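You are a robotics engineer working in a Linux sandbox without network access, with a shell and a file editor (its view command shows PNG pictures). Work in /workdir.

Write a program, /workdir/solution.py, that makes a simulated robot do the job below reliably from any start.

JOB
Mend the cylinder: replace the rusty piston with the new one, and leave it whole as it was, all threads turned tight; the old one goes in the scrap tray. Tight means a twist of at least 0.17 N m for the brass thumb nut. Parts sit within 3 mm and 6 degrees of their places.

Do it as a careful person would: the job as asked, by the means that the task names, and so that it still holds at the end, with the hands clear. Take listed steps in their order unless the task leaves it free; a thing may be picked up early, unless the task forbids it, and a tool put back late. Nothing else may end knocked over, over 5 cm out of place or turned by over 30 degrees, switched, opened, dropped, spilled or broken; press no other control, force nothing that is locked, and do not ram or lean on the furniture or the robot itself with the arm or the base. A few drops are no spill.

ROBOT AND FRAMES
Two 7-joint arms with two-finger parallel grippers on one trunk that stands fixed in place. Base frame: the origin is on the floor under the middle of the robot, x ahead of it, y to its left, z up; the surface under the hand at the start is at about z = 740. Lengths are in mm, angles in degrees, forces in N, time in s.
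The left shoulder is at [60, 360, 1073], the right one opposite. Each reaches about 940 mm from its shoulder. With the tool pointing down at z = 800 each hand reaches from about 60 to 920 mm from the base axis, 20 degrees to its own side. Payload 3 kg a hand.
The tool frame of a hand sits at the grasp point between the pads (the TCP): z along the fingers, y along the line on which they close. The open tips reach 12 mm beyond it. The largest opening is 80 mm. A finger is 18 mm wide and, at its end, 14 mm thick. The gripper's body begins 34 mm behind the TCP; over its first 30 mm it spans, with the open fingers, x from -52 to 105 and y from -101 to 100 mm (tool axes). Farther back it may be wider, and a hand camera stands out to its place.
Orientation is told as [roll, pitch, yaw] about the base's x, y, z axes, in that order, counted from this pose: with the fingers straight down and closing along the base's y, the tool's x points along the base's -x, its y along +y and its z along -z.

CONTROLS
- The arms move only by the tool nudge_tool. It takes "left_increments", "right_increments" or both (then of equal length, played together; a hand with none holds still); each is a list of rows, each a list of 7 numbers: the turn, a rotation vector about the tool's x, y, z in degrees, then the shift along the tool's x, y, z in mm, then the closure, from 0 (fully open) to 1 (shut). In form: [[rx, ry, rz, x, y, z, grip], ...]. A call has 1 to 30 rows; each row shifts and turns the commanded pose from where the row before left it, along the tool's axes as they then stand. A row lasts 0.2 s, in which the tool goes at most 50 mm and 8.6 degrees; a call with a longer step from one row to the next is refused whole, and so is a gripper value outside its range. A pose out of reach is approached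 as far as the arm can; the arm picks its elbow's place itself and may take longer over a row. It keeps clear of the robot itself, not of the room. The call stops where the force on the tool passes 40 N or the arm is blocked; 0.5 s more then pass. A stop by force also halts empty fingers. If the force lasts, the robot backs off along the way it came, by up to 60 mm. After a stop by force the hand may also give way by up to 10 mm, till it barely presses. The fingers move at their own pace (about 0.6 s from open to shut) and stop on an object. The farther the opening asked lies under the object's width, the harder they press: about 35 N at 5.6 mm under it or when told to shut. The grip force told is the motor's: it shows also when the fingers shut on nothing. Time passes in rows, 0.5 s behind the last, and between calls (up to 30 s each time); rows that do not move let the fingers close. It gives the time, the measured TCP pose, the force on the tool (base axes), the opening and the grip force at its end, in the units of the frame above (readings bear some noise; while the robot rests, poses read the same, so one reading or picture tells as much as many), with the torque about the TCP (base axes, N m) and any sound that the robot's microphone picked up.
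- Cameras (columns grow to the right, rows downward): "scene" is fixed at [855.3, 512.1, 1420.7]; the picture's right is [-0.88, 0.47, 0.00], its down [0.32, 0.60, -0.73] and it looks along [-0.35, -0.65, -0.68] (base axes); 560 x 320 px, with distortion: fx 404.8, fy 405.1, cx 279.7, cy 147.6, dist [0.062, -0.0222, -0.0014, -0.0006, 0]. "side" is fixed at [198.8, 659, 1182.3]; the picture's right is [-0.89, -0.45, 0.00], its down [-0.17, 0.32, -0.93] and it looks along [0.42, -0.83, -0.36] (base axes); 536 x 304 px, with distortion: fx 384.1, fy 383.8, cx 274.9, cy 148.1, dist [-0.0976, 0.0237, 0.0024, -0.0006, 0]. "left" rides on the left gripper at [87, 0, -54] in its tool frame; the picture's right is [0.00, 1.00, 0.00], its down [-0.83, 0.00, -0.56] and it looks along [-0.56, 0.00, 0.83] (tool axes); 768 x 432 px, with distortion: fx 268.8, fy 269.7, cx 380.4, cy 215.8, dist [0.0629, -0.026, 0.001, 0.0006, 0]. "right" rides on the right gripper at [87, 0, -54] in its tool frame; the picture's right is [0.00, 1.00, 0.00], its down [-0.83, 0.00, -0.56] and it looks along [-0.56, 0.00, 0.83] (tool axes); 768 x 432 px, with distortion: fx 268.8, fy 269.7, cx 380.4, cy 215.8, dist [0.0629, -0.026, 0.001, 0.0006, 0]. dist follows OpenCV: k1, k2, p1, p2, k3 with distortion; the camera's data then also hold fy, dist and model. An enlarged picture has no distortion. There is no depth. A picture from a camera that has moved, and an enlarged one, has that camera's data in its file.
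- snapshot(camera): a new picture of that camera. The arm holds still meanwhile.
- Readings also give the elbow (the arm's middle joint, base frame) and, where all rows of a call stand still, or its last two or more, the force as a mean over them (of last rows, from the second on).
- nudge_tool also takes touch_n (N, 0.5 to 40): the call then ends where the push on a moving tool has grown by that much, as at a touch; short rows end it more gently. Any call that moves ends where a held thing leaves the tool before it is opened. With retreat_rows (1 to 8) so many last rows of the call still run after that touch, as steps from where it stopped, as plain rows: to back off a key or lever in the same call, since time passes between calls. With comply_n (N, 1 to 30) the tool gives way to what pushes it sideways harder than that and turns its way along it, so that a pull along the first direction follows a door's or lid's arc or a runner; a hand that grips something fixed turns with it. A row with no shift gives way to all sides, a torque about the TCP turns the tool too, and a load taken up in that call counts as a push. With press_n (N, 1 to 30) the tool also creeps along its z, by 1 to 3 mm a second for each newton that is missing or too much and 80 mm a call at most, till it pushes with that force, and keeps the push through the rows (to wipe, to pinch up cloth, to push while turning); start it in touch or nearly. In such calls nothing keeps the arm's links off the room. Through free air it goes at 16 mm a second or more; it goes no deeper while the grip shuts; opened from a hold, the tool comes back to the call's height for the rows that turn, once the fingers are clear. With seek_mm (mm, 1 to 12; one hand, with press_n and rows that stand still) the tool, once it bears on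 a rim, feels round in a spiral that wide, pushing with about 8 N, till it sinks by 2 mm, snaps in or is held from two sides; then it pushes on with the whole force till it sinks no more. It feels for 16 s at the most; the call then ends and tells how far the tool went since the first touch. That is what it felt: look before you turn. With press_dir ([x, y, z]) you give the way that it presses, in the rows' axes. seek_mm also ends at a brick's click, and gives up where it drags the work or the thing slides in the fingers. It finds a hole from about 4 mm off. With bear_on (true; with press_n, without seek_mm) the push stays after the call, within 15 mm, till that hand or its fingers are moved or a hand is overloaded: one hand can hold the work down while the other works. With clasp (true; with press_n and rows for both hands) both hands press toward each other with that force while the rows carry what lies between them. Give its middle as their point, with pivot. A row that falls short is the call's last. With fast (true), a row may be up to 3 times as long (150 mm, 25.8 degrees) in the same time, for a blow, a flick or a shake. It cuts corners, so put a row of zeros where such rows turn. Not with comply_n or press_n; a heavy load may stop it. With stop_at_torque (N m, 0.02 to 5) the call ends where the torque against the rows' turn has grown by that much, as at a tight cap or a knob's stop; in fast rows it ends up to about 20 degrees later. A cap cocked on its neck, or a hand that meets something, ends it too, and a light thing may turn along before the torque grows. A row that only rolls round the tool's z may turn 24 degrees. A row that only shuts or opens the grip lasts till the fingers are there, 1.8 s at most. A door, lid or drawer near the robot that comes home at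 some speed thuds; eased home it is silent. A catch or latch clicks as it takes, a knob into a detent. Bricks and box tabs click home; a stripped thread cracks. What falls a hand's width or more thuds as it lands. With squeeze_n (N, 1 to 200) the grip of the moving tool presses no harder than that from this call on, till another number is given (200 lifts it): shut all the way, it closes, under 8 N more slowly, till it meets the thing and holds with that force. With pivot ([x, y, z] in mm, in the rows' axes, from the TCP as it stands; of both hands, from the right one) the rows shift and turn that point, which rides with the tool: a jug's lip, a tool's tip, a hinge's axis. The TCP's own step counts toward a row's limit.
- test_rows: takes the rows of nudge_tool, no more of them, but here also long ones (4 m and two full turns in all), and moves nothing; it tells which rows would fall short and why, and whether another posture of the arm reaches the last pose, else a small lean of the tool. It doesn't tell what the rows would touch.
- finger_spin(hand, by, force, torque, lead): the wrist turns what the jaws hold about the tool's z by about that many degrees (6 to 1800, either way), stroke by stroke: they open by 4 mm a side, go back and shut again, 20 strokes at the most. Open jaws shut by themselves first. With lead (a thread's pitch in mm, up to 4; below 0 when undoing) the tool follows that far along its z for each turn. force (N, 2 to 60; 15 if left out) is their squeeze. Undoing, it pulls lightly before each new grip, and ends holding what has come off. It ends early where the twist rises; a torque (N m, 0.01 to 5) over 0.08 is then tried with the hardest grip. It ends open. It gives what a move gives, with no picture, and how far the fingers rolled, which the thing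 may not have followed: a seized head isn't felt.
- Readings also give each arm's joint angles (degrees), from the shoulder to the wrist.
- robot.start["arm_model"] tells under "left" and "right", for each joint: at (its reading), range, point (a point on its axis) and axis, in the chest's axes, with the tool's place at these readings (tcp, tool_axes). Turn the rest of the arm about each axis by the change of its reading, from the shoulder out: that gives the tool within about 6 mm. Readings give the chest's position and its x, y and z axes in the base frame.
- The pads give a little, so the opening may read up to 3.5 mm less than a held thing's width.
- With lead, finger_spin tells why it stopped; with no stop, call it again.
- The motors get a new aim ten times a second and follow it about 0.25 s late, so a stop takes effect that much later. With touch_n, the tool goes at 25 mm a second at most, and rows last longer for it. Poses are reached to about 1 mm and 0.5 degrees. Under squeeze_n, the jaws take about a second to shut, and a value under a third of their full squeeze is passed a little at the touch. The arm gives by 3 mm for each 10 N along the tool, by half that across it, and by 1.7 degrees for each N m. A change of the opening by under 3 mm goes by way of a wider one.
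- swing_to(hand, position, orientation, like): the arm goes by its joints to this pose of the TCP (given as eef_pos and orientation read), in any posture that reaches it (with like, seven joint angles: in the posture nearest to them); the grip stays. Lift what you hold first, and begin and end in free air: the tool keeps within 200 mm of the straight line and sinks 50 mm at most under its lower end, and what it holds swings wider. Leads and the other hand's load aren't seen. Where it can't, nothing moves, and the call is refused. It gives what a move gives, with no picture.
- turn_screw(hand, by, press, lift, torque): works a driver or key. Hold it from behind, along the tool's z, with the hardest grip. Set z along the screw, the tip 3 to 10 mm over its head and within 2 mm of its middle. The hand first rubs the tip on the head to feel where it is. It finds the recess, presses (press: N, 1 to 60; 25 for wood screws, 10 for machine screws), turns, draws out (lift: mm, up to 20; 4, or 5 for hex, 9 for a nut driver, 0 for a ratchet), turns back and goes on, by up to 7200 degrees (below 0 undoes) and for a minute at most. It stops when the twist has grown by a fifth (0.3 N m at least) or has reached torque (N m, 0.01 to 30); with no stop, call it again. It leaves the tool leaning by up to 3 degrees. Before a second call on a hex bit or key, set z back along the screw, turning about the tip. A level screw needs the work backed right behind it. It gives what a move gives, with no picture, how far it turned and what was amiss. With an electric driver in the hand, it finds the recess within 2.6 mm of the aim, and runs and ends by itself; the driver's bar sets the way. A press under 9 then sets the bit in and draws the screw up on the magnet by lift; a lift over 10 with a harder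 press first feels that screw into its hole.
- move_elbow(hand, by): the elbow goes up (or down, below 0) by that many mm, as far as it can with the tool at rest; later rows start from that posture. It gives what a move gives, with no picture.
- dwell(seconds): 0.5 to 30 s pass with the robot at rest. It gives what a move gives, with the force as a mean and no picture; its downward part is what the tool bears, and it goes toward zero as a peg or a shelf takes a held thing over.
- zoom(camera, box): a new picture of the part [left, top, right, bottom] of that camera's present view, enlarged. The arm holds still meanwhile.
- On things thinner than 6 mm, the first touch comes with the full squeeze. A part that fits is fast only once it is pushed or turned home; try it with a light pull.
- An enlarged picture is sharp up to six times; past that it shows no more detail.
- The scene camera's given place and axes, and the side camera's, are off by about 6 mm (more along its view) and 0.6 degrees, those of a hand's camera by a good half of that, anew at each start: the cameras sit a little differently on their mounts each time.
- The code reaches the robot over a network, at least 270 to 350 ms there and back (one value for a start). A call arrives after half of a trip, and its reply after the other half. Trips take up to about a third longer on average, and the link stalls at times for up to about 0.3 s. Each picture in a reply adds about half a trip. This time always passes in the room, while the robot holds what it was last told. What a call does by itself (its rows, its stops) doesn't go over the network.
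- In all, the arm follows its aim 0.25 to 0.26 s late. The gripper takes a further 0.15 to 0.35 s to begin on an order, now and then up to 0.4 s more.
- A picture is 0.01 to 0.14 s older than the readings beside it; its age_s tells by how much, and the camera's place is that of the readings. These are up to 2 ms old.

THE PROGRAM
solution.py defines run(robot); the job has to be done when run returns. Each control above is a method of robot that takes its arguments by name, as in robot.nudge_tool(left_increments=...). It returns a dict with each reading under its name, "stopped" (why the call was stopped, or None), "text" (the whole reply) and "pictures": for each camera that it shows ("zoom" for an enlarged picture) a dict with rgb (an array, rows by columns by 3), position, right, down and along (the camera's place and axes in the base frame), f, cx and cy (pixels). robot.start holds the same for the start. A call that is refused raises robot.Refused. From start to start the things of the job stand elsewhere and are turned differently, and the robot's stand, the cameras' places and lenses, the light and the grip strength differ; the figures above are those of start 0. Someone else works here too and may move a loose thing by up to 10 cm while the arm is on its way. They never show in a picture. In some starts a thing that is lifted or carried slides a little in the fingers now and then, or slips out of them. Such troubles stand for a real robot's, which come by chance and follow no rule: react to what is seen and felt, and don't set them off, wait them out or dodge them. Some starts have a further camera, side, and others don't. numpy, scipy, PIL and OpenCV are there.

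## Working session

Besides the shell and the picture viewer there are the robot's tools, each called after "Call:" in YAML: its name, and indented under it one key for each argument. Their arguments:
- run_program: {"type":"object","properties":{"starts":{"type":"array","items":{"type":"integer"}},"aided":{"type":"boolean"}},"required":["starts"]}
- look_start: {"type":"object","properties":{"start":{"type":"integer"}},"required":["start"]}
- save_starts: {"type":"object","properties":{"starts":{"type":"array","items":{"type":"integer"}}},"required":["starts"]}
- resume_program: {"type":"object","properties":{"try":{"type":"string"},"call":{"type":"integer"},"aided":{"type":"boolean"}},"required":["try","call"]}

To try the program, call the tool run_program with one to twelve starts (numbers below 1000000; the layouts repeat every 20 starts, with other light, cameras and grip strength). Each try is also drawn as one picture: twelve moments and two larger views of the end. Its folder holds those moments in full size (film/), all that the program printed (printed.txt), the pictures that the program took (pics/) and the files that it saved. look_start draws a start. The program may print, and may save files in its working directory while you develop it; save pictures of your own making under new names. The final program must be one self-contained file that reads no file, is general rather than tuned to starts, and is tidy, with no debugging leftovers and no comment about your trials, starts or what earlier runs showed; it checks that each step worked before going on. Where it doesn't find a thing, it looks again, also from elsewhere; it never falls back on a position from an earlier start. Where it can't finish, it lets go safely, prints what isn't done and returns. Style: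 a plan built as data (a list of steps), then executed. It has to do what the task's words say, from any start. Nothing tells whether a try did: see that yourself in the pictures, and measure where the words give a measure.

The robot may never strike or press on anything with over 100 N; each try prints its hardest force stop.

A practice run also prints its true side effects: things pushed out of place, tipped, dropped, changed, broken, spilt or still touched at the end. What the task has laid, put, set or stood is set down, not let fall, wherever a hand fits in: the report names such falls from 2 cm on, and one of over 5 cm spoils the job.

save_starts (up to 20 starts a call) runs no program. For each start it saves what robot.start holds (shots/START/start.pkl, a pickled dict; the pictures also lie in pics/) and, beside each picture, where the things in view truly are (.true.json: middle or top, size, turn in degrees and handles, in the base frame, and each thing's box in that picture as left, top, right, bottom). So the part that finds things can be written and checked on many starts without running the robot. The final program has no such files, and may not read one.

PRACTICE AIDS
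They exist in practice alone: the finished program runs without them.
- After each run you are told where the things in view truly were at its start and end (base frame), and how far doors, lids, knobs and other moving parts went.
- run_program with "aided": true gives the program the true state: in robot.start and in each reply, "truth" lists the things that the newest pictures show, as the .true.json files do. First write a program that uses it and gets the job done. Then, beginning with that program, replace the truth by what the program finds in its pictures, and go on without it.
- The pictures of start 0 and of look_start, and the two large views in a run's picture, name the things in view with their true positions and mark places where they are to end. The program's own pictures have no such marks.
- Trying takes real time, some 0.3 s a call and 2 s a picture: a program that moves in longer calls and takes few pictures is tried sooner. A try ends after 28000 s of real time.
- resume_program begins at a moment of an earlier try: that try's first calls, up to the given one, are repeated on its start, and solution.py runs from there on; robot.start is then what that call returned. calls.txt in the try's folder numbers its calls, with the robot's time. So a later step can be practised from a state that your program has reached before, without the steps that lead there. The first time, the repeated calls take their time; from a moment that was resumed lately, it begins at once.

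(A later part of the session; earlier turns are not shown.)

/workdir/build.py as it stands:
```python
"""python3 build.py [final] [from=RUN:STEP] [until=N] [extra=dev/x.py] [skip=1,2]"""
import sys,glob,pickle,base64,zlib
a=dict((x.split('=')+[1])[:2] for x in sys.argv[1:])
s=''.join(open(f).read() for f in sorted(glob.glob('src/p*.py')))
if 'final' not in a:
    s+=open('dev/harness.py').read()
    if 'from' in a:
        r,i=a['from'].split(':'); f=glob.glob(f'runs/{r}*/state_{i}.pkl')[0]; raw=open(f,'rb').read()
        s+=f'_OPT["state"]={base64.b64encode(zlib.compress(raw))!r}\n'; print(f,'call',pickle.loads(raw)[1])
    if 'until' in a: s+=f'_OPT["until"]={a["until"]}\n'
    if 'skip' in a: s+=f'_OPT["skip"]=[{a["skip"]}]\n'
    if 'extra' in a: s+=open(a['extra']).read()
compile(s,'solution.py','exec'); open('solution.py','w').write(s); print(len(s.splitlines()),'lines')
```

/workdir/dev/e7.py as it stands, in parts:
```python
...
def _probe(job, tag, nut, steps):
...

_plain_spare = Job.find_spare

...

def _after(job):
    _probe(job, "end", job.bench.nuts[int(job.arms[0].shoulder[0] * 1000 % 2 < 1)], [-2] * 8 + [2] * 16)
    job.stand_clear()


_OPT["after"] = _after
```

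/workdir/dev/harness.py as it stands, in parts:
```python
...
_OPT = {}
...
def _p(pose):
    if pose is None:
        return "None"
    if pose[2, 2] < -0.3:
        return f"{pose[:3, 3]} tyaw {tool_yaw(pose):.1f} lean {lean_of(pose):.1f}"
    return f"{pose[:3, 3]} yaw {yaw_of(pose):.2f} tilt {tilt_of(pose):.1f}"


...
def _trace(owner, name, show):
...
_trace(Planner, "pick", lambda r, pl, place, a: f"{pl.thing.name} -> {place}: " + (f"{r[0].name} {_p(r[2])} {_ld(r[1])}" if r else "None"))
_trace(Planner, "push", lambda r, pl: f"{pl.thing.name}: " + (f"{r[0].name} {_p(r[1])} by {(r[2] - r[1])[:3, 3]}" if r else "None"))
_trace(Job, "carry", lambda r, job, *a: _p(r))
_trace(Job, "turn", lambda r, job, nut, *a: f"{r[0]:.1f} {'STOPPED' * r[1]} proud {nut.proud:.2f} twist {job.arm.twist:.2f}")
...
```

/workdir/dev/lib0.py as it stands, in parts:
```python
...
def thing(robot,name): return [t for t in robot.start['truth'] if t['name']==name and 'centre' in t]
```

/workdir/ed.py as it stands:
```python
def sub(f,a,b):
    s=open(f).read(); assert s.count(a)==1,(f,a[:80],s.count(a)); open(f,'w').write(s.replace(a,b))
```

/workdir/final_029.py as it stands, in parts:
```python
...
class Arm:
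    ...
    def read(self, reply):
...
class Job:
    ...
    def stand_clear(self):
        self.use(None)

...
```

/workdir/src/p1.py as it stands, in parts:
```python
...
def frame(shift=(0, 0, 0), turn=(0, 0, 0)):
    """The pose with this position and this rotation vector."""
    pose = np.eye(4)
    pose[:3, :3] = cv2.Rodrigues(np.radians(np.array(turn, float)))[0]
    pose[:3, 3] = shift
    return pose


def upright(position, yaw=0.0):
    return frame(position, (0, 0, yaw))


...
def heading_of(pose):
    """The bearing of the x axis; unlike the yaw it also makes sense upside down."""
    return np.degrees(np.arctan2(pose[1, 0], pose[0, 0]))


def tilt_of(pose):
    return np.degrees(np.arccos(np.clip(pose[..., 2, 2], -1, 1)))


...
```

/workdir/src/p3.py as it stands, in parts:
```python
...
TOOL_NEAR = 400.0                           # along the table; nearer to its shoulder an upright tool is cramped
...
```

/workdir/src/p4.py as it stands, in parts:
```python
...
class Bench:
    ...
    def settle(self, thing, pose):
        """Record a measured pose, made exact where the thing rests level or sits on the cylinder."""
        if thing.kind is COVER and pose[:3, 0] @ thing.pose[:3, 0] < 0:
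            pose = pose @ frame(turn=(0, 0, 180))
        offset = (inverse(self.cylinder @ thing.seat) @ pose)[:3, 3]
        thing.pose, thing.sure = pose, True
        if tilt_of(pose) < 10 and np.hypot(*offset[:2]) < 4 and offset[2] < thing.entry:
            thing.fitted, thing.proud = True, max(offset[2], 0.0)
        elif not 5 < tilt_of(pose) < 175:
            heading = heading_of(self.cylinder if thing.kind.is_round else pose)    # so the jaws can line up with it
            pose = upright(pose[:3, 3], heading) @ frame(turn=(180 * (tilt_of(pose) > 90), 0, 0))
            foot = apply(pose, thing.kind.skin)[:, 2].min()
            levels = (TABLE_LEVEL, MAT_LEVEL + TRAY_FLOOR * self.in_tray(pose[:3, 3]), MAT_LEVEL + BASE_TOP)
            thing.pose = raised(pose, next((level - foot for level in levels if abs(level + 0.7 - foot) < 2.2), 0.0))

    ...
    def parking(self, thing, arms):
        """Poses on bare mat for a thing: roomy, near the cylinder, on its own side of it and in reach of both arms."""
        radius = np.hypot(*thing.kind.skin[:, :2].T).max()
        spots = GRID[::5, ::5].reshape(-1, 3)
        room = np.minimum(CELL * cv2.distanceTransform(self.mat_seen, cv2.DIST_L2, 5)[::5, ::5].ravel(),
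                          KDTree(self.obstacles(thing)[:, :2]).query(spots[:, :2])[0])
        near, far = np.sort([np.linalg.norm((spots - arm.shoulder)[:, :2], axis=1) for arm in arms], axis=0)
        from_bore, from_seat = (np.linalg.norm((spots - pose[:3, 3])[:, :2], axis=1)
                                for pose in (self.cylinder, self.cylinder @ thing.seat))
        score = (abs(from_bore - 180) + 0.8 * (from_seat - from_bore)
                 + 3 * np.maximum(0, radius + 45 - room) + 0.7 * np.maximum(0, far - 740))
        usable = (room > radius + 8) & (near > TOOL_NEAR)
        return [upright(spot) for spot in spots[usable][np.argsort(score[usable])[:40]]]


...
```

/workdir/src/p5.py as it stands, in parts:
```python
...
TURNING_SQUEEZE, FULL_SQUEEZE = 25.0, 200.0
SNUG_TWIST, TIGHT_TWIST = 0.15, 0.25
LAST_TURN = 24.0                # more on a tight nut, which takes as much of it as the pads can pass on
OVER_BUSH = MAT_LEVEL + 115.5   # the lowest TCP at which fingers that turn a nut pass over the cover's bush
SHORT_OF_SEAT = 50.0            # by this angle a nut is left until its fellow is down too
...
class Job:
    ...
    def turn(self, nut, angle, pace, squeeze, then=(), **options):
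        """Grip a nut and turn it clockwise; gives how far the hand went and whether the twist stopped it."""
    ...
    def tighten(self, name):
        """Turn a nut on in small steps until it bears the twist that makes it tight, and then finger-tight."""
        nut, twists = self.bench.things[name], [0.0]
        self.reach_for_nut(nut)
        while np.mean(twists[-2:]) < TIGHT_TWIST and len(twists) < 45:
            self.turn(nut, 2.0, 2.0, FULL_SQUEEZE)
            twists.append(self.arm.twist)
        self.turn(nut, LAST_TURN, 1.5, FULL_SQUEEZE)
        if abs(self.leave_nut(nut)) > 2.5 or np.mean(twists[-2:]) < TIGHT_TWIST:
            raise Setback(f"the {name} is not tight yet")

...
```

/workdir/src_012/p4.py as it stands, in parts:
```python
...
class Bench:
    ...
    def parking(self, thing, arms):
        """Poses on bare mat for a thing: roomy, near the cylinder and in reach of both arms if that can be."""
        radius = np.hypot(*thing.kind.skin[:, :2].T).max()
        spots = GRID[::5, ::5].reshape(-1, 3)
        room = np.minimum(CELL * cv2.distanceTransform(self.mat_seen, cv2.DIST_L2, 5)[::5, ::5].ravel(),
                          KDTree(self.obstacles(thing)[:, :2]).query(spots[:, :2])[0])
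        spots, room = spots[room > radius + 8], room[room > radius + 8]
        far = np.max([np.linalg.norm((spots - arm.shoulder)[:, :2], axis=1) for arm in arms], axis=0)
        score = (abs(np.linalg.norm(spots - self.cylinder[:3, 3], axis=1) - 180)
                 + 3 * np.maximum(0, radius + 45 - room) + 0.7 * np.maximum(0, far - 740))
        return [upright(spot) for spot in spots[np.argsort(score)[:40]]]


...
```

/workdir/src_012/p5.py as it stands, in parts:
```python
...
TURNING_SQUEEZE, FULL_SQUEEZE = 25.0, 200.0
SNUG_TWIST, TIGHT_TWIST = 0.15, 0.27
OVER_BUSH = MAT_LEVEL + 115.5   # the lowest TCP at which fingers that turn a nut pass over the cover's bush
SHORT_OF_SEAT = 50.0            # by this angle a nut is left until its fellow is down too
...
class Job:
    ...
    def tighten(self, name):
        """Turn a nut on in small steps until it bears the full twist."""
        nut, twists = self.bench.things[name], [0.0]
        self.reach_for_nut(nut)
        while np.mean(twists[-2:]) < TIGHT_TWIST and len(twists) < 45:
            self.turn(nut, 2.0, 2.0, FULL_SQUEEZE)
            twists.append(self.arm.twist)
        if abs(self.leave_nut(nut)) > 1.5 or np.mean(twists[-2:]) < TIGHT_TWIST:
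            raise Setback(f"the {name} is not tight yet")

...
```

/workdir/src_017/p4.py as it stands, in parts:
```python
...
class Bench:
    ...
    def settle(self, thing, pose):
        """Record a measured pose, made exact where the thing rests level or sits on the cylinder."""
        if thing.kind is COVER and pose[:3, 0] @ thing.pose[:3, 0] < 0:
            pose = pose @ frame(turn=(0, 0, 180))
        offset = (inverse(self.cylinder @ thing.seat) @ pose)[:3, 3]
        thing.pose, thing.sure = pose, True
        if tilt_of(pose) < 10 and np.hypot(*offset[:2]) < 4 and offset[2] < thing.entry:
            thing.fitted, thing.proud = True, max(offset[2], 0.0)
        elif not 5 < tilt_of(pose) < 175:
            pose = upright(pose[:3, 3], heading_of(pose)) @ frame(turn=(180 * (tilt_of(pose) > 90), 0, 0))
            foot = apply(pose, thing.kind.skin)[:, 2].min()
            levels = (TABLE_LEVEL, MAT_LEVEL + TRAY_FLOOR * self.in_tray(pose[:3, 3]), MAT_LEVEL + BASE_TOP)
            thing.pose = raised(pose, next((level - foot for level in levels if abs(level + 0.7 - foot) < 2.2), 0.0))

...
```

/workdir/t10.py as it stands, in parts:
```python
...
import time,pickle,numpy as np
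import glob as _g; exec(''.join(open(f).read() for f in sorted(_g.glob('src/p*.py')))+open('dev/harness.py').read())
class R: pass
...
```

```bash
cd /workdir && cp -r src src_push && cat > e_.py <<'EOF'
import shutil
from ed import sub
shutil.copy('src_027/p4.py','src/p4.py'); shutil.copy('src_027/p5.py','src/p5.py')
sub('src/p4.py','''            pose = upright(pose[:3, 3], heading_of(pose)) @ frame(turn=(180 * (tilt_of(pose) > 90), 0, 0))
''','''            heading = heading_of(self.cylinder if thing.kind.is_round else pose)    # so the jaws can line up with it
            pose = upright(pose[:3, 3], heading) @ frame(turn=(180 * (tilt_of(pose) > 90), 0, 0))
''')
sub('src/p4.py','''        spots, room = spots[room > radius + 8], room[room > radius + 8]
        far = np.max([np.linalg.norm((spots - arm.shoulder)[:, :2], axis=1) for arm in arms], axis=0)
''','''        near, far = np.sort([np.linalg.norm((spots - arm.shoulder)[:, :2], axis=1) for arm in arms], axis=0)
''')
sub('src/p4.py','''        return [upright(spot) for spot in spots[np.argsort(score)[:40]]]
''','''        usable = (room > radius + 8) & (near > TOOL_NEAR)
        return [upright(spot) for spot in spots[usable][np.argsort(score[usable])[:40]]]
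''')
sub('src/p5.py','''SNUG_TWIST, TIGHT_TWIST = 0.15, 0.27
''','''SNUG_TWIST, TIGHT_TWIST = 0.15, 0.25
LAST_TURN = 24.0                # more on a tight nut, which takes as much of it as the pads can pass on
''')
sub('src/p5.py','''        """Turn a nut on in small steps until it bears the full twist."""
''','''        """Turn a nut on in small steps until it bears the twist that makes it tight, and then finger-tight."""
''')
sub('src/p5.py','''            twists.append(self.arm.twist)
''','''            twists.append(self.arm.twist)
        self.turn(nut, LAST_TURN, 1.5, FULL_SQUEEZE)
''')
sub('dev/harness.py','''_trace(Planner, "push", lambda r, pl: f"{pl.thing.name}: " + (f"{r[0].name} {_p(r[1])} by {(r[2] - r[1])[:3, 3]}" if r else "None"))
''','')
EOF
python3 e_.py; for f in src/p[1-4].py; do tail -c 30 $f | cat -A | tail -3; echo; done; diff -r src_027 src; cat pl.py; cat src/p2.py
```

```text
the camera last made it out$
$
$

se_at(mean), 1.5) else None$
$
$

lf.pose[2, 3])), self.rest)$
$
$

        return None$
$
$

diff -r src_027/p2.py src/p2.py
376a377,378
> 
> 
diff -r src_027/p3.py src/p3.py
7a8,9
> TOOL_NEAR = 400.0                           # along the table; nearer to its shoulder an upright tool is cramped
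> HANDS_APART = 230.0                         # along the table, for a wrist to pass the resting hand
125c127
<         """By how many mm a pose lies beyond comfortable reach."""
---
>         """By how many mm a pose lies beyond comfortable reach, or too near the place where the other hand rests."""
127c129,131
<         return np.hypot(z + WRIST_BEHIND, np.hypot(x, y) - WRIST_ASIDE) - WRIST_REACH
---
>         from_other = np.linalg.norm(withdrawn(tool, WRIST_BEHIND)[..., :2, 3] - self.rest[:2, 3] * (1, -1), axis=-1)
>         return np.maximum(np.hypot(z + WRIST_BEHIND, np.hypot(x, y) - WRIST_ASIDE) - WRIST_REACH,
>                           HANDS_APART - from_other)
diff -r src_027/p4.py src/p4.py
191c191,192
<             pose = upright(pose[:3, 3], heading_of(pose)) @ frame(turn=(180 * (tilt_of(pose) > 90), 0, 0))
---
>             heading = heading_of(self.cylinder if thing.kind.is_round else pose)    # so the jaws can line up with it
>             pose = upright(pose[:3, 3], heading) @ frame(turn=(180 * (tilt_of(pose) > 90), 0, 0))
243,244c244
<         spots, room = spots[room > radius + 8], room[room > radius + 8]
<         far = np.max([np.linalg.norm((spots - arm.shoulder)[:, :2], axis=1) for arm in arms], axis=0)
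---
>         near, far = np.sort([np.linalg.norm((spots - arm.shoulder)[:, :2], axis=1) for arm in arms], axis=0)
249c249,250
<         return [upright(spot) for spot in spots[np.argsort(score)[:40]]]
---
>         usable = (room > radius + 8) & (near > TOOL_NEAR)
>         return [upright(spot) for spot in spots[usable][np.argsort(score[usable])[:40]]]
diff -r src_027/p5.py src/p5.py
6c6,7
< SNUG_TWIST, TIGHT_TWIST = 0.15, 0.27
---
> SNUG_TWIST, TIGHT_TWIST = 0.15, 0.25
> LAST_TURN = 24.0                # more on a tight nut, which takes as much of it as the pads can pass on
509c510
<         """Turn a nut on in small steps until it bears the full twist."""
---
>         """Turn a nut on in small steps until it bears the twist that makes it tight, and then finger-tight."""
514a516
>         self.turn(nut, LAST_TURN, 1.5, FULL_SQUEEZE)
import sys,glob,re,numpy as np,cv2
runs=sorted(glob.glob(f'runs/{sys.argv[1]}_*'))
W,H=420,300
img=np.full((2*H,W*len(runs)//1,3),255,np.uint8)
for i,r in enumerate(runs):
    for l in open(r+'/log.txt'):
        if l.startswith('PROBE'):
            tag=l.split()[1]; rows=np.array(eval(l[l.index('['):]))
            oy=H*(tag=='end'); ox=W*i
            P=lambda a,t:(int(ox+W/2+a*10),int(oy+H*0.6-t*320))
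            for t in (-0.17,0,0.17,0.34): cv2.line(img,P(-20,t),P(20,t),(200,200,200))
            cv2.line(img,P(0,-.3),P(0,.5),(200,200,200))
            cv2.putText(img,r[-3:]+' '+tag,(ox+5,oy+15),0,0.5,(0,0,0))
            prev=None
            for s,h,n,a,b in rows:
                c=(0,0,255) if s>0 else (255,0,0)
                for t in (a,b): cv2.circle(img,P(n,t),2,c,-1)
                if prev: cv2.line(img,prev,P(n,(a+b)/2),c)
                prev=P(n,(a+b)/2)
            print(r[-3:],tag,' '.join(f'{h:.0f}/{n:.0f}:{(a+b)/2:.2f}' for s,h,n,a,b in rows))
n=len(runs); img=np.vstack([img[:,:W*3],img[:,W*3:]]) if n==6 else img
cv2.imwrite('my/t.png',img)
# ---------------------------------------------------------------- pictures

MAT_COLOUR = np.array([0.67, 1.0, 0.97])


@dataclass
class Patch:
    """A connected area of one colour, in undistorted picture coordinates at unit distance."""
    edge: np.ndarray
    middle: np.ndarray
    area: float


def middle_and_area(outline):
    """Of an outline given in thousandths."""
    moments = cv2.moments(outline)
    area = max(moments["m00"], 1e-9)
    return np.array([moments["m10"], moments["m01"]]) / area / 1000, area / 1e6


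def white_balance(picture, otherwise):
    """The gains that give the mat its own colour in this camera."""
    pixels = picture["rgb"].reshape(-1, 3).astype(float)
    r, g, b = pixels.T
    on_mat = (g - r > 0.1 * (g + r + 10)) & (abs(b - g) < 0.15 * (b + g + 10)) & (g > 30)
    if on_mat.mean() < 0.05:
        return otherwise
    seen = np.median(pixels[on_mat], axis=0)
    return MAT_COLOUR * seen[1] / seen


def camera_pose(picture):
    pose = frame(picture["position"])
    axes = np.array([picture["right"], picture["down"], picture["along"]]).T
    pose[:3, :3] = Rotation.from_matrix(axes).as_matrix()
    return pose


class Lens:
    def __init__(self, picture):
        self.focal = np.array([picture["f"], picture.get("fy", picture["f"])], float)
        self.centre = np.array([picture["cx"], picture["cy"]], float)
        self.bend = np.array(picture.get("dist", np.zeros(5)), float)
        self.size = np.array(picture["rgb"].shape[1::-1])

    def pixels(self, points):
        """Where points, given in the camera's frame, show; far outside if they do not."""
        x, y = (points[..., i] / np.maximum(points[..., 2], 1e-3) for i in (0, 1))
        k1, k2, p1, p2, k3 = self.bend
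        shrink = np.minimum(1.0, 2.0 / np.maximum(np.hypot(x, y), 1e-9))
        x, y = x * shrink, y * shrink
        rr = x * x + y * y
        radial = 1 + rr * (k1 + rr * (k2 + rr * k3))
        bent = np.stack([x * radial + 2 * p1 * x * y + p2 * (rr + 2 * x * x),
                         y * radial + 2 * p2 * x * y + p1 * (rr + 2 * y * y)], axis=-1)
        return bent / shrink[..., None] * self.focal + self.centre

    def rays(self, pixels):
        bent = (np.asarray(pixels, float) - self.centre) / self.focal
        return cv2.undistortPoints(bent.reshape(-1, 1, 2), np.eye(3), self.bend).reshape(-1, 2)


class View:
    """A picture, reduced to two colour contrasts, with the pose of its camera."""

    def __init__(self, picture, gains, correction=np.eye(4)):
        self.lens = Lens(picture)
        self.given = camera_pose(picture)
        self.pose = self.given @ correction
        r, g, b = cv2.split(cv2.GaussianBlur((picture["rgb"] * gains).astype(np.float32), (0, 0), 0.7))
        self.warm = (r - g) / (r + g + 10)
        self.yellow = (g - b) / (g + b + 10)
        self.light = g

    def mask(self, colour, but=()):
        """Where a colour shows, outside the outlines of the point sets `but`."""
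        warm, yellow = self.warm, self.yellow
        glare = (self.light > 200) & (warm < 0.04)
        mask = {
            "mat": lambda: (warm < -0.11) & (abs(yellow) < 0.1),
            "metal": lambda: (abs(warm + 0.01) < 0.07) & (abs(yellow) < 0.1),
            "wood": lambda: (warm > 0.03) & (yellow > 0.09),
            "brass": lambda: (yellow > np.where(glare, 0.17, 0.31)) & (abs(warm - 0.05) < 0.17),
            "blue": lambda: (yellow < -0.13) & (warm < -0.08),
            "red": lambda: warm > 0.33,
            "rust": lambda: (warm > 0.04) & (warm < 0.36) & (yellow > 0.04) & (yellow < 0.3) & (yellow < 1.4 * warm),
        }[colour]().astype(np.uint8)
        for points in but:
            pixels = self.lens.pixels(apply(inverse(self.pose), points))
            cv2.fillConvexPoly(mask, cv2.convexHull(np.clip(pixels, -1e4, 1e4).round().astype(np.int32)), 0)
        return mask

    def sample(self, image, points, outside=np.nan):
        """The values of an image of this view at points in the room."""
        pixels = self.lens.pixels(apply(inverse(self.pose), points))
        return map_coordinates(image.astype(np.float32), [pixels[..., 1], pixels[..., 0]], order=1, cval=outside)

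    def at_height(self, ray, height):
        direction = self.pose[:3, :3] @ [*ray, 1.0]
        return self.pose[:3, 3] + direction * (height - self.pose[2, 3]) / min(direction[2], -1e-3)

    def flattened(self, points):
        """Points in the room as undistorted picture coordinates."""
        local = apply(inverse(self.pose), points)
        return local[:, :2] / np.maximum(local[:, 2:], 1e-3)

    def patches(self, colour, near, but=()):
        """The patches of a colour; gaps and specks of 2 mm at the point `near` are smoothed away."""
        scale = self.lens.focal[0] / max(apply(inverse(self.pose), near)[2], 60.0)
        brush = cv2.getStructuringElement(cv2.MORPH_ELLIPSE, (2 * int(1.2 * scale + 0.5) + 1,) * 2)
        mask = cv2.morphologyEx(cv2.morphologyEx(self.mask(colour, but), cv2.MORPH_CLOSE, brush), cv2.MORPH_OPEN, brush)
        found = []
        for contour in cv2.findContours(mask, cv2.RETR_EXTERNAL, cv2.CHAIN_APPROX_NONE)[0]:
            if len(contour) < 12:
                continue
            hull = cv2.convexHull(contour)
            points = contour[::max(1, len(contour) // 150), 0].astype(float)
            inside = np.all((points > 1) & (points < self.lens.size - 2), axis=1)
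            outer = np.array([cv2.pointPolygonTest(hull, tuple(p), True) < 1 + 0.4 * scale for p in points])
            if (inside & outer).sum() < 8:
                continue
            points = points[inside & outer]
            outward = points - hull[:, 0].mean(0)
            points += 0.5 * outward / np.maximum(np.linalg.norm(outward, axis=1, keepdims=True), 1)
            outline = self.lens.rays(hull[:, 0]).astype(np.float32) * 1000
            found.append(Patch(self.lens.rays(points), *middle_and_area(outline)))
        return found

    def silhouette(self, points):
        """The outline of points in the room, in thousandths of undistorted picture coordinates."""
        return cv2.convexHull(self.flattened(points).astype(np.float32) * 1000)

    def match(self, patch, kind, pose):
        """How many mm a patch lies from where a thing would show, and what share of its area it has."""
        middle, area = middle_and_area(self.silhouette(apply(pose, kind.hull)))
        depth = apply(inverse(self.pose) @ pose, kind.middle)[2]
        return np.linalg.norm(patch.middle - middle) * abs(depth), patch.area / area

    def patch_of(self, kind, pose, within, but=()):
        """The patch that shows a thing expected at this pose, or None."""
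        matches = [(*self.match(patch, kind, pose), patch)
                   for patch in self.patches(kind.colour, apply(pose, kind.middle), but)]
        matches = [(distance, patch) for distance, share, patch in matches if distance < within and 0.4 < share < 2.2]
        return min(matches, key=lambda match: match[0])[1] if matches else None

    def sightings(self, kind, but):
        """Poses of all that could be this kind of thing standing on the mat, with their patches."""
        found = [(upright(self.at_height(patch.middle, MAT_LEVEL + kind.middle[2]) - kind.middle), patch)
                 for patch in self.patches(kind.colour, self.at_height((0, 0), MAT_LEVEL), but)]
        return [(pose, patch) for pose, patch in found if 0.45 < self.match(patch, kind, pose)[1] < 2.0]


def outline_miss(camera, edge, kind, pose):
    """By what angle, in radians, each ray of a patch's edge misses the outline of a thing."""
    def beyond(points):
        local = apply(inverse(camera) @ pose, points)
        flat = local[:, :2] / np.maximum(local[:, 2:], 1.0)
        corners = flat[cv2.convexHull(flat.astype(np.float32), returnPoints=False)[:, 0]]
        normals = (np.roll(corners, -1, axis=0) - corners) @ [[0, -1], [1, 0]]
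        normals /= np.linalg.norm(normals, axis=1, keepdims=True) + 1e-12
        return (edge @ normals.T - (corners * normals).sum(1)).max(1)
    return np.maximum(beyond(kind.hull), 0) + np.minimum(beyond(kind.core), 0)


def solve(misses, patches, spread, tolerance):
    """The values near zero that fit most misses to this tolerance, and the typical miss that is left.

    Errors along an edge hang together, so a patch counts as eight measurements.
    """
    def descend(start, scale):
        def residuals(values):
            miss = misses(values * spread)
            softened = np.sign(miss) * scale * np.sqrt(np.log1p((miss / scale) ** 2))
            return np.r_[softened * np.sqrt(8 * patches / len(miss)) / tolerance, values]
        return least_squares(residuals, start, ftol=1e-3, xtol=1e-4, max_nfev=25)

    zero = np.zeros(len(spread))
    rough = descend(zero, 30 * tolerance).x
    best = min(descend(zero, tolerance), descend(rough, tolerance), key=lambda fit: fit.cost)
    return best.x * spread, np.percentile(abs(misses(best.x * spread)), 70)


def fit_outline(kind, seen, guess, spread, tolerance=0.3, axes=None):
    """Fit a pose to (view, patch) pairs; gives it and the typical miss in mm.

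    `spread` says how far it may stray from the guess: three shifts and three turns
    in the frame `axes`, else in the thing's own about its middle; 0 holds one fast.
    """
    spread = np.array(spread, float)
    axes = guess @ frame(kind.middle) if axes is None else axes
    within = inverse(axes) @ guess
    ranges = [apart(view.pose, guess @ frame(kind.middle)) for view, _ in seen]

    def pose_at(values):
        change = np.zeros(6)
        change[spread > 0] = values
        return axes @ frame(change[:3], change[3:]) @ within

    def misses(values):
        return np.concatenate([distance * outline_miss(view.pose, patch.edge, kind, pose_at(values))
                               for (view, patch), distance in zip(seen, ranges)])

    values, miss = solve(misses, len(seen), spread[spread > 0], tolerance)
    return pose_at(values), miss


def enclosing(kind, view, patch, guess):
    """The upright pose near a guess whose outline takes in a patch that may be partly hidden, or None."""
    pose, _ = fit_outline(kind, [(view, patch)], guess, (50, 50, 0, 0, 0, 90), 1.0)
    spill = apart(view.pose, pose) * np.percentile(outline_miss(view.pose, patch.edge, kind, pose), 90)
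    return pose if spill < 4 else None


def fit_cameras(seen, cylinder):
    """Fit the cameras' mounting errors and the cylinder's pose to (camera, view, patch, nut) sightings."""
    cameras = sorted({camera for camera, *_ in seen})

    def unpack(values):
        corrections = {camera: frame(v[:3], v[3:]) for camera, v in zip(cameras, values[3:].reshape(-1, 6))}
        return corrections, cylinder @ upright((*values[:2], 0), values[2])

    def misses(values):
        corrections, pose = unpack(values)
        return np.concatenate([apart(view.given, cylinder @ nut.seat)
                               * outline_miss(view.given @ corrections[camera], patch.edge[::3], NUT, pose @ nut.seat)
                               for camera, view, patch, nut in seen])

    values, miss = solve(misses, len(seen), np.array([15, 15, 3] + [4, 4, 4, 0.4, 0.4, 0.4] * len(cameras)), 0.2)
    return (*unpack(values), miss)


def crossing(seen):
    """The point nearest to the rays through the middles of (view, patch) pairs."""
    matrix, vector = np.zeros((3, 3)), np.zeros(3)
    for view, patch in seen:
        ray = view.pose[:3, :3] @ [*patch.middle, 1.0]
        across = np.eye(3) - np.outer(ray, ray) / (ray @ ray)
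        matrix, vector = matrix + across, vector + across @ view.pose[:3, 3]
    return np.linalg.solve(matrix, vector)


def search_plate(view, plate, xs, ys, yaws=range(0, 180, 4), but=()):
    """The likeliest pose of a bare metal rectangle on the mat, from a grid of poses; None if there is none."""
    half_x, half_y, top = plate
    cell = xs[1] - xs[0]
    points = np.stack(np.meshgrid(xs, ys, [MAT_LEVEL + top], indexing="ij"), axis=-1)[:, :, 0]
    mat, metal = (view.sample(view.mask(colour, but), points, 0.0) for colour in ("mat", "metal"))
    count = int((np.hypot(half_x, half_y) + 12) / cell)
    u, v = np.meshgrid(*[np.arange(-count, count + 1) * cell] * 2, indexing="ij")
    best = (None, 0.5)
    for yaw in yaws:
        c, s = np.cos(np.radians(yaw)), np.sin(np.radians(yaw))
        out = np.maximum(abs(c * u + s * v) - half_x, abs(c * v - s * u) - half_y)
        rings = (out < 0) & (out > -10), (out > 0) & (out < 10)
        inner, outer = ((ring / ring.sum()).astype(np.float32) for ring in rings)
        score = (cv2.filter2D(metal - mat, -1, inner, borderType=cv2.BORDER_CONSTANT)
                 + cv2.filter2D(mat - metal, -1, outer, borderType=cv2.BORDER_CONSTANT)) / 2
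        i, j = np.unravel_index(score.argmax(), score.shape)
        if score[i, j] > best[1]:
            best = (upright((xs[i], ys[j], MAT_LEVEL), yaw), score[i, j])
    return best[0]


def plate_edges(plate, spacing):
    """Spots along the four edges of a rectangle, and the outward direction at each."""
    edges = np.array([np.roll([(sign * plate[axis], along), (sign, 0)], axis, axis=1)
                      for axis in (0, 1) for sign in (-1, 1)
                      for along in np.arange(5 - plate[1 - axis], plate[1 - axis] - 4, spacing)])
    return edges[:, 0], edges[:, 1]


def fit_plate(view, plate, guess, screen=None):
    """Fit an upright pose to the edges where a metal rectangle meets the mat; None if too few show.

    Edges behind or right beside the outline of the points `screen` do not count.
    """
    (spots, normals), top = plate_edges(plate, 2.0), plate[2]
    if screen is not None:
        outline = view.silhouette(screen)
        rays = view.flattened(apply(guess, np.c_[spots, np.full(len(spots), top)]))
        shown = [cv2.pointPolygonTest(outline, tuple(1000 * ray), True) < -35 for ray in rays]
        spots, normals = spots[shown], normals[shown]
    slopes = np.c_[normals, np.radians(spots[:, 0] * normals[:, 1] - spots[:, 1] * normals[:, 0]), np.ones(len(spots))]
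    pose = guess
    for span in (9.0, 5.0, 3.5):
        lines = spots[:, None] + normals[:, None] * np.linspace(-span, span, 41)[:, None]
        warm = view.sample(view.warm, apply(pose, np.dstack([lines, np.full(lines.shape[:2], top)])))
        inner, outer = warm[:, :5].mean(1), warm[:, -5:].mean(1)
        clear = np.isfinite(warm).all(1) & (abs(inner + 0.01) < 0.065) & (outer < -0.12)
        if clear.sum() < 20:
            return None
        share = (warm[clear] - outer[clear, None]) / (inner - outer)[clear, None]
        edge = span * (2 * np.clip((share - 0.3) / 0.4, 0, 1).mean(1) - 1)
        fit = least_squares(lambda v: np.r_[slopes[clear] @ v - edge, 3 * (v[3] - 0.3)], np.zeros(4),
                            loss="cauchy", f_scale=span / 12)
        pose = pose @ upright((*fit.x[:2], 0), fit.x[2])
    agreeing = abs(normals[clear][abs(fit.fun[:-1]) < 0.6]).sum(0)
    return pose if agreeing.min() >= 10 and agreeing.sum() >= 0.3 * len(spots) else None


def lying(middle, kind, yaw, tilt):
    """The pose of a thing whose middle is at a point and whose axis tilts toward a bearing."""
    return upright(middle, yaw) @ frame(turn=(0, tilt, 0)) @ frame(-kind.middle)


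def with_level_y(pose, kind):
    """The same pose of a round thing, turned about its axis until its y axis is level."""
    return lying(apply(pose, kind.middle), kind, np.degrees(np.arctan2(pose[1, 2], pose[0, 2])), tilt_of(pose))


def measure(kind, seen):
    """The pose of a thing that shows in several close views, however it lies; None if it is something else."""
    middle, whole = crossing(seen), replace(kind, core=kind.hull) if kind.colour == "brass" else kind
    pose, miss = fit_outline(whole, seen, lying(middle, kind, 0, 0), (20, 20, 20, 0, 0, 0))
    if miss > 0.5:
        pose, miss = min((fit_outline(whole, seen, lying(middle, kind, yaw, tilt), (20, 20, 20, 60, 60, 0))
                          for yaw in range(0, 360, 60) for tilt in (30, 80)), key=lambda fit: fit[1])
    if miss > 1.5:
        return None
    views = [view for view, _ in seen]
    if kind is NEW_PISTON:
        pose = max(pose, flipped(pose, kind.middle[2]), key=lambda pose: rod_shows(views, pose))
    if kind is NUT:
        pose = max(pose, flipped(pose, kind.holds[0].centre[2]), key=lambda pose: bore_shows(views, pose))
    if kind is not COVER:
        return with_level_y(pose, kind)
    if apply(inverse(pose), np.mean([view.pose[:3, 3] for view in views], axis=0))[2] < kind.middle[2]:
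        pose = flipped(pose, kind.middle[2])
    poses = pose @ np.array([frame(turn=(0, 0, turn)) for turn in range(0, 180, 2)])
    return fit_cover(views, poses[edge_contrast(views, poses, 2.0).argmax()], (0.5, 0.5, 0.7, 8, 8, 4))


def rod_shows(views, pose):
    """How well the views bear out a piston's rod at this pose."""
    rod = apply(pose, [(0, 0, z) for z in range(30, 90, 4)])
    return (rod[:, 2].min() > TABLE_LEVEL) + np.mean([view.sample(view.mask("metal"), rod, 0.0) for view in views])


def bore_shows(views, pose):
    """How much darker than the face round it a nut's bore is at this pose, at the end that each view has."""
    def contrast(view):
        end = NUT_RIM[0][1] * (apply(inverse(pose), view.pose[:3, 3])[2] > 0)
        bore, face = (view.sample(view.light, apply(pose, lathe((radius, end))), 0.0).mean() for radius in (2.2, 5.2))
        return (face - bore) / (face + bore + 1)
    return sum(map(contrast, views))


def edge_contrast(views, poses, gap):
    """For each of several poses of the cover, how well the edges of the face in sight stand out across this gap."""
    spots, normals = plate_edges(COVER_PLATE, 4.0)
    total = 0.0
    for view in views:
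        face = COVER_PLATE[2] if apply(inverse(poses[0]), view.pose[:3, 3])[2] > 0 else COVER_UNDERSIDE
        pairs = [np.c_[spots + side * gap * normals, np.tile((face, 1.0), (len(spots), 1))] for side in (-1, 1)]
        points = np.einsum("pij,snj->spni", poses[:, :3], pairs)
        for image, most in ((view.warm, 0.12), (view.light, 25.0)):
            inner, outer = view.sample(image, points)
            total += np.minimum(np.nan_to_num(abs(inner - outer)) / most, 1).mean(1)
    return total


def cover_shows(views, pose, gap):
    return edge_contrast(views, pose[None], gap)[0] > 0.9 * len(views)


def fit_cover(views, guess, spread):
    """The pose that best fits the edges of the cover's plate, by ever narrower rounds of guesses; None if none does."""
    def pose_at(values):
        return guess @ frame(COVER.middle + values[:3], values[3:]) @ frame(-COVER.middle)

    chance, mean = np.random.default_rng(0), np.zeros(6)
    for gap in np.geomspace(3.5, 1.0, 12):
        guesses = chance.normal(mean, spread, (800, 6))
        best = guesses[np.argsort(-edge_contrast(views, np.array([pose_at(values) for values in guesses]), gap))[:30]]
        mean, spread = best.mean(0), 1.4 * best.std(0)
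    return pose_at(mean) if cover_shows(views, pose_at(mean), 1.5) else None
```

```bash
cd /workdir && python3 - <<'EOF'
s=open('dev/e7.py').read()
i=s.index('_plain_spare = ')
s=s[:i]+'''def _after(job):
    for tag, nut in zip(("start", "end"), job.bench.nuts):
        _probe(job, tag, nut, [-2] * 12 + [2] * 18)
    job.stand_clear()


_OPT["after"] = _after
'''
open('dev/e8.py','w').write(s)
EOF
python3 build.py extra=dev/e8.py
```

```text
2063 lines
```

Call:
run_program:
  starts: [228,229,230,231,232,233]
  aided: true

```text
start 228: the program ran to its end; ended at 932 s after 526 calls; force stops 0; side effects: none; picture: runs/037_start228/film.png
truly, at the start (base frame, mm): demonstration cylinder middle [701.0, 59.0, 805.0], turned -89.0 degrees; new piston middle [636.0, 357.0, 799.0], turned -27.0 degrees; cylinder cover middle [701.0, 59.0, 841.0], turned -89.0 degrees; brass thumb nut middle [700.0, 103.0, 855.0], turned -89.0 degrees; brass thumb nut middle [701.0, 15.0, 855.0], turned -89.0 degrees; rusty piston middle [701.0, 59.0, 833.0], turned -89.0 degrees; scrap tray top [723.0, -118.0, 756.0], turned 92.0 degrees; scrap tray middle [723.0, -118.0, 767.0], turned -88.0 degrees; cylinder service board middle [655.0, 130.0, 746.0], turned -88.0 degrees
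truly, at the end (base frame, mm): demonstration cylinder middle [701.0, 59.0, 805.0], turned -89.0 degrees; new piston middle [701.0, 59.0, 833.0], turned -27.0 degrees; cylinder cover middle [702.0, 59.0, 841.0], turned -89.0 degrees; brass thumb nut middle [701.0, 103.0, 855.0], turned 17.0 degrees; brass thumb nut middle [701.0, 15.0, 855.0], turned 27.0 degrees; rusty piston middle [723.0, -119.0, 803.0], turned -89.0 degrees; scrap tray top [724.0, -118.0, 756.0], turned 92.0 degrees
Setback while trying to take off the first nut: the first nut slipped out of the fingers.
FINISHED at call 526

start 229: the program ran to its end; ended at 305 s after 123 calls; force stops 0; side effects: none; picture: runs/037_start229/film.png
truly, at the start (base frame, mm): demonstration cylinder middle [461.0, -138.0, 805.0], turned -85.0 degrees; new piston middle [602.0, 4.0, 799.0], turned -50.0 degrees; cylinder cover middle [461.0, -138.0, 841.0], turned -85.0 degrees; brass thumb nut middle [457.0, -94.0, 855.0], turned -85.0 degrees; brass thumb nut middle [465.0, -182.0, 855.0], turned -85.0 degrees; rusty piston middle [461.0, -138.0, 833.0], turned -85.0 degrees; scrap tray top [558.0, -344.0, 756.0], turned 92.0 degrees; cylinder service board middle [490.0, -96.0, 746.0], turned -88.0 degrees; scrap tray middle [558.0, -344.0, 767.0], turned -88.0 degrees; cylinder leaflet middle [843.0, -48.0, 873.0], turned -86.0 degrees
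truly, at the end (base frame, mm): demonstration cylinder middle [461.0, -138.0, 805.0], turned -85.0 degrees; new piston middle [602.0, 4.0, 799.0], turned -50.0 degrees; cylinder cover middle [461.0, -138.0, 841.0], turned -85.0 degrees; brass thumb nut middle [385.0, -40.0, 759.0], turned -65.0 degrees; brass thumb nut middle [498.0, 51.0, 759.0], turned 5.0 degrees; rusty piston middle [461.0, -138.0, 833.0], turned -85.0 degrees; scrap tray top [558.0, -344.0, 756.0], turned 92.0 degrees; yellow light sensor middle [444.0, 668.0, 749.0], turned -15.0 degrees; scrap tray middle [558.0, -344.0, 767.0], turned -88.0 degrees
Setback while trying to take off the second nut: the left hand cannot bring the second nut to the mat.
Setback while trying to take off the second nut: the left hand cannot bring the second nut to the mat.
Setback while trying to take off the second nut: the left hand cannot bring the second nut to the mat.
Setback while trying to take off the second nut: the left hand cannot bring the second nut to the mat.
Setback while trying to take off the second nut: the left hand cannot bring the second nut to the mat.
Setback while trying to take off the second nut: the left hand cannot bring the second nut to the mat.
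Setback while trying to take off the second nut: the left hand cannot bring the second nut to the mat.
Setback while trying to take off the second nut: the left hand cannot bring the second nut to the mat.
Setback while trying to take off the second nut: the left hand cannot bring the second nut to the mat.
Setback while trying to take off the second nut: the left hand cannot bring the second nut to the mat.
While stopping: the left hand cannot bring the second nut to the mat
Not done from take off the second nut

start 230: the program ran to its end; ended at 940 s after 522 calls; force stops 0; side effects: none; picture: runs/037_start230/film.png
truly, at the start (base frame, mm): demonstration cylinder middle [528.0, -7.0, 805.0], turned -123.0 degrees; new piston middle [524.0, 248.0, 799.0], turned -93.0 degrees; cylinder cover middle [528.0, -7.0, 841.0], turned -123.0 degrees; brass thumb nut middle [552.0, 29.0, 855.0], turned -123.0 degrees; brass thumb nut middle [504.0, -44.0, 855.0], turned -123.0 degrees; rusty piston middle [528.0, -7.0, 833.0], turned -123.0 degrees; scrap tray top [569.0, -296.0, 756.0], turned 92.0 degrees; scrap tray middle [569.0, -296.0, 767.0], turned -88.0 degrees; cylinder service board middle [500.0, -48.0, 746.0], turned -88.0 degrees; cylinder leaflet middle [845.0, -81.0, 873.0], turned -83.0 degrees
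truly, at the end (base frame, mm): demonstration cylinder middle [528.0, -7.0, 805.0], turned -124.0 degrees; new piston middle [528.0, -7.0, 833.0], turned -93.0 degrees; cylinder cover middle [528.0, -7.0, 841.0], turned -124.0 degrees; brass thumb nut middle [553.0, 29.0, 855.0], turned -85.0 degrees; brass thumb nut middle [504.0, -44.0, 855.0], turned -23.0 degrees; rusty piston middle [568.0, -294.0, 803.0], turned -133.0 degrees; scrap tray top [569.0, -296.0, 756.0], turned 92.0 degrees; yellow light sensor middle [444.0, 618.0, 749.0], turned -15.0 degrees; purple mini valve middle [578.0, 620.0, 749.0], turned 10.0 degrees; scrap tray middle [569.0, -296.0, 767.0], turned -88.0 degrees
FINISHED at call 522

start 231: the program ran to its end; ended at 938 s after 531 calls; force stops 0; side effects: none; picture: runs/037_start231/film.png
truly, at the start (base frame, mm): demonstration cylinder middle [669.0, 157.0, 805.0], turned -139.0 degrees; new piston middle [677.0, 300.0, 799.0], turned -17.0 degrees; cylinder cover middle [669.0, 157.0, 841.0], turned -139.0 degrees; brass thumb nut middle [702.0, 185.0, 855.0], turned -139.0 degrees; brass thumb nut middle [636.0, 128.0, 855.0], turned -139.0 degrees; rusty piston middle [669.0, 157.0, 833.0], turned -139.0 degrees; scrap tray top [711.0, -70.0, 756.0], turned 89.0 degrees; cylinder service board middle [654.0, 180.0, 746.0], turned -91.0 degrees
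truly, at the end (base frame, mm): demonstration cylinder middle [668.0, 157.0, 805.0], turned -140.0 degrees; new piston middle [668.0, 158.0, 833.0], turned -18.0 degrees; cylinder cover middle [668.0, 158.0, 841.0], turned -140.0 degrees; brass thumb nut middle [702.0, 186.0, 855.0], turned 33.0 degrees; brass thumb nut middle [635.0, 129.0, 855.0], turned -51.0 degrees; rusty piston middle [708.0, -69.0, 803.0], turned -136.0 degrees; scrap tray top [711.0, -70.0, 756.0], turned 89.0 degrees
FINISHED at call 531

start 232: the program ran to its end; ended at 919 s after 539 calls; force stops 0; side effects: none; picture: runs/037_start232/film.png
truly, at the start (base frame, mm): demonstration cylinder middle [681.0, 80.0, 805.0], turned -88.0 degrees; new piston middle [631.0, 254.0, 799.0], turned -146.0 degrees; cylinder cover middle [681.0, 80.0, 841.0], turned -88.0 degrees; brass thumb nut middle [680.0, 124.0, 855.0], turned -88.0 degrees; brass thumb nut middle [683.0, 36.0, 855.0], turned -88.0 degrees; rusty piston middle [681.0, 80.0, 833.0], turned -88.0 degrees; scrap tray top [724.0, -125.0, 756.0], turned 92.0 degrees; scrap tray middle [724.0, -125.0, 767.0], turned -88.0 degrees; cylinder service board middle [657.0, 123.0, 746.0], turned -88.0 degrees
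truly, at the end (base frame, mm): demonstration cylinder middle [682.0, 80.0, 805.0], turned -88.0 degrees; new piston middle [682.0, 81.0, 833.0], turned -147.0 degrees; cylinder cover middle [682.0, 80.0, 841.0], turned -88.0 degrees; brass thumb nut middle [680.0, 124.0, 855.0], turned 21.0 degrees; brass thumb nut middle [683.0, 36.0, 855.0], turned 12.0 degrees; rusty piston middle [724.0, -122.0, 803.0], turned -90.0 degrees; scrap tray top [724.0, -125.0, 756.0], turned 92.0 degrees
FINISHED at call 539

start 233: the program ran to its end; ended at 1035 s after 573 calls; force stops 0; side effects: none; picture: runs/037_start233/film.png
truly, at the start (base frame, mm): demonstration cylinder middle [552.0, 22.0, 805.0], turned -90.0 degrees; new piston middle [656.0, -114.0, 799.0], turned 105.0 degrees; cylinder cover middle [552.0, 22.0, 841.0], turned -90.0 degrees; brass thumb nut middle [552.0, 66.0, 855.0], turned -90.0 degrees; brass thumb nut middle [552.0, -22.0, 855.0], turned -90.0 degrees; rusty piston middle [552.0, 22.0, 833.0], turned -90.0 degrees; scrap tray top [682.0, -292.0, 756.0], turned 54.0 degrees; scrap tray middle [682.0, -292.0, 767.0], turned -126.0 degrees; cylinder service board middle [591.0, -157.0, 746.0], turned -88.0 degrees
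truly, at the end (base frame, mm): demonstration cylinder middle [552.0, 22.0, 805.0], turned -90.0 degrees; new piston middle [552.0, 22.0, 833.0], turned 114.0 degrees; cylinder cover middle [552.0, 22.0, 841.0], turned -91.0 degrees; brass thumb nut middle [552.0, 66.0, 855.0], turned 12.0 degrees; brass thumb nut middle [551.0, -22.0, 855.0], turned -5.0 degrees; rusty piston middle [680.0, -290.0, 803.0], turned -95.0 degrees; scrap tray top [683.0, -292.0, 756.0], turned 54.0 degrees; yellow light sensor middle [544.0, 618.0, 749.0], turned -15.0 degrees
Setback while trying to fit the cover: the cover does not come away with the fingers.
FINISHED at call 573
```

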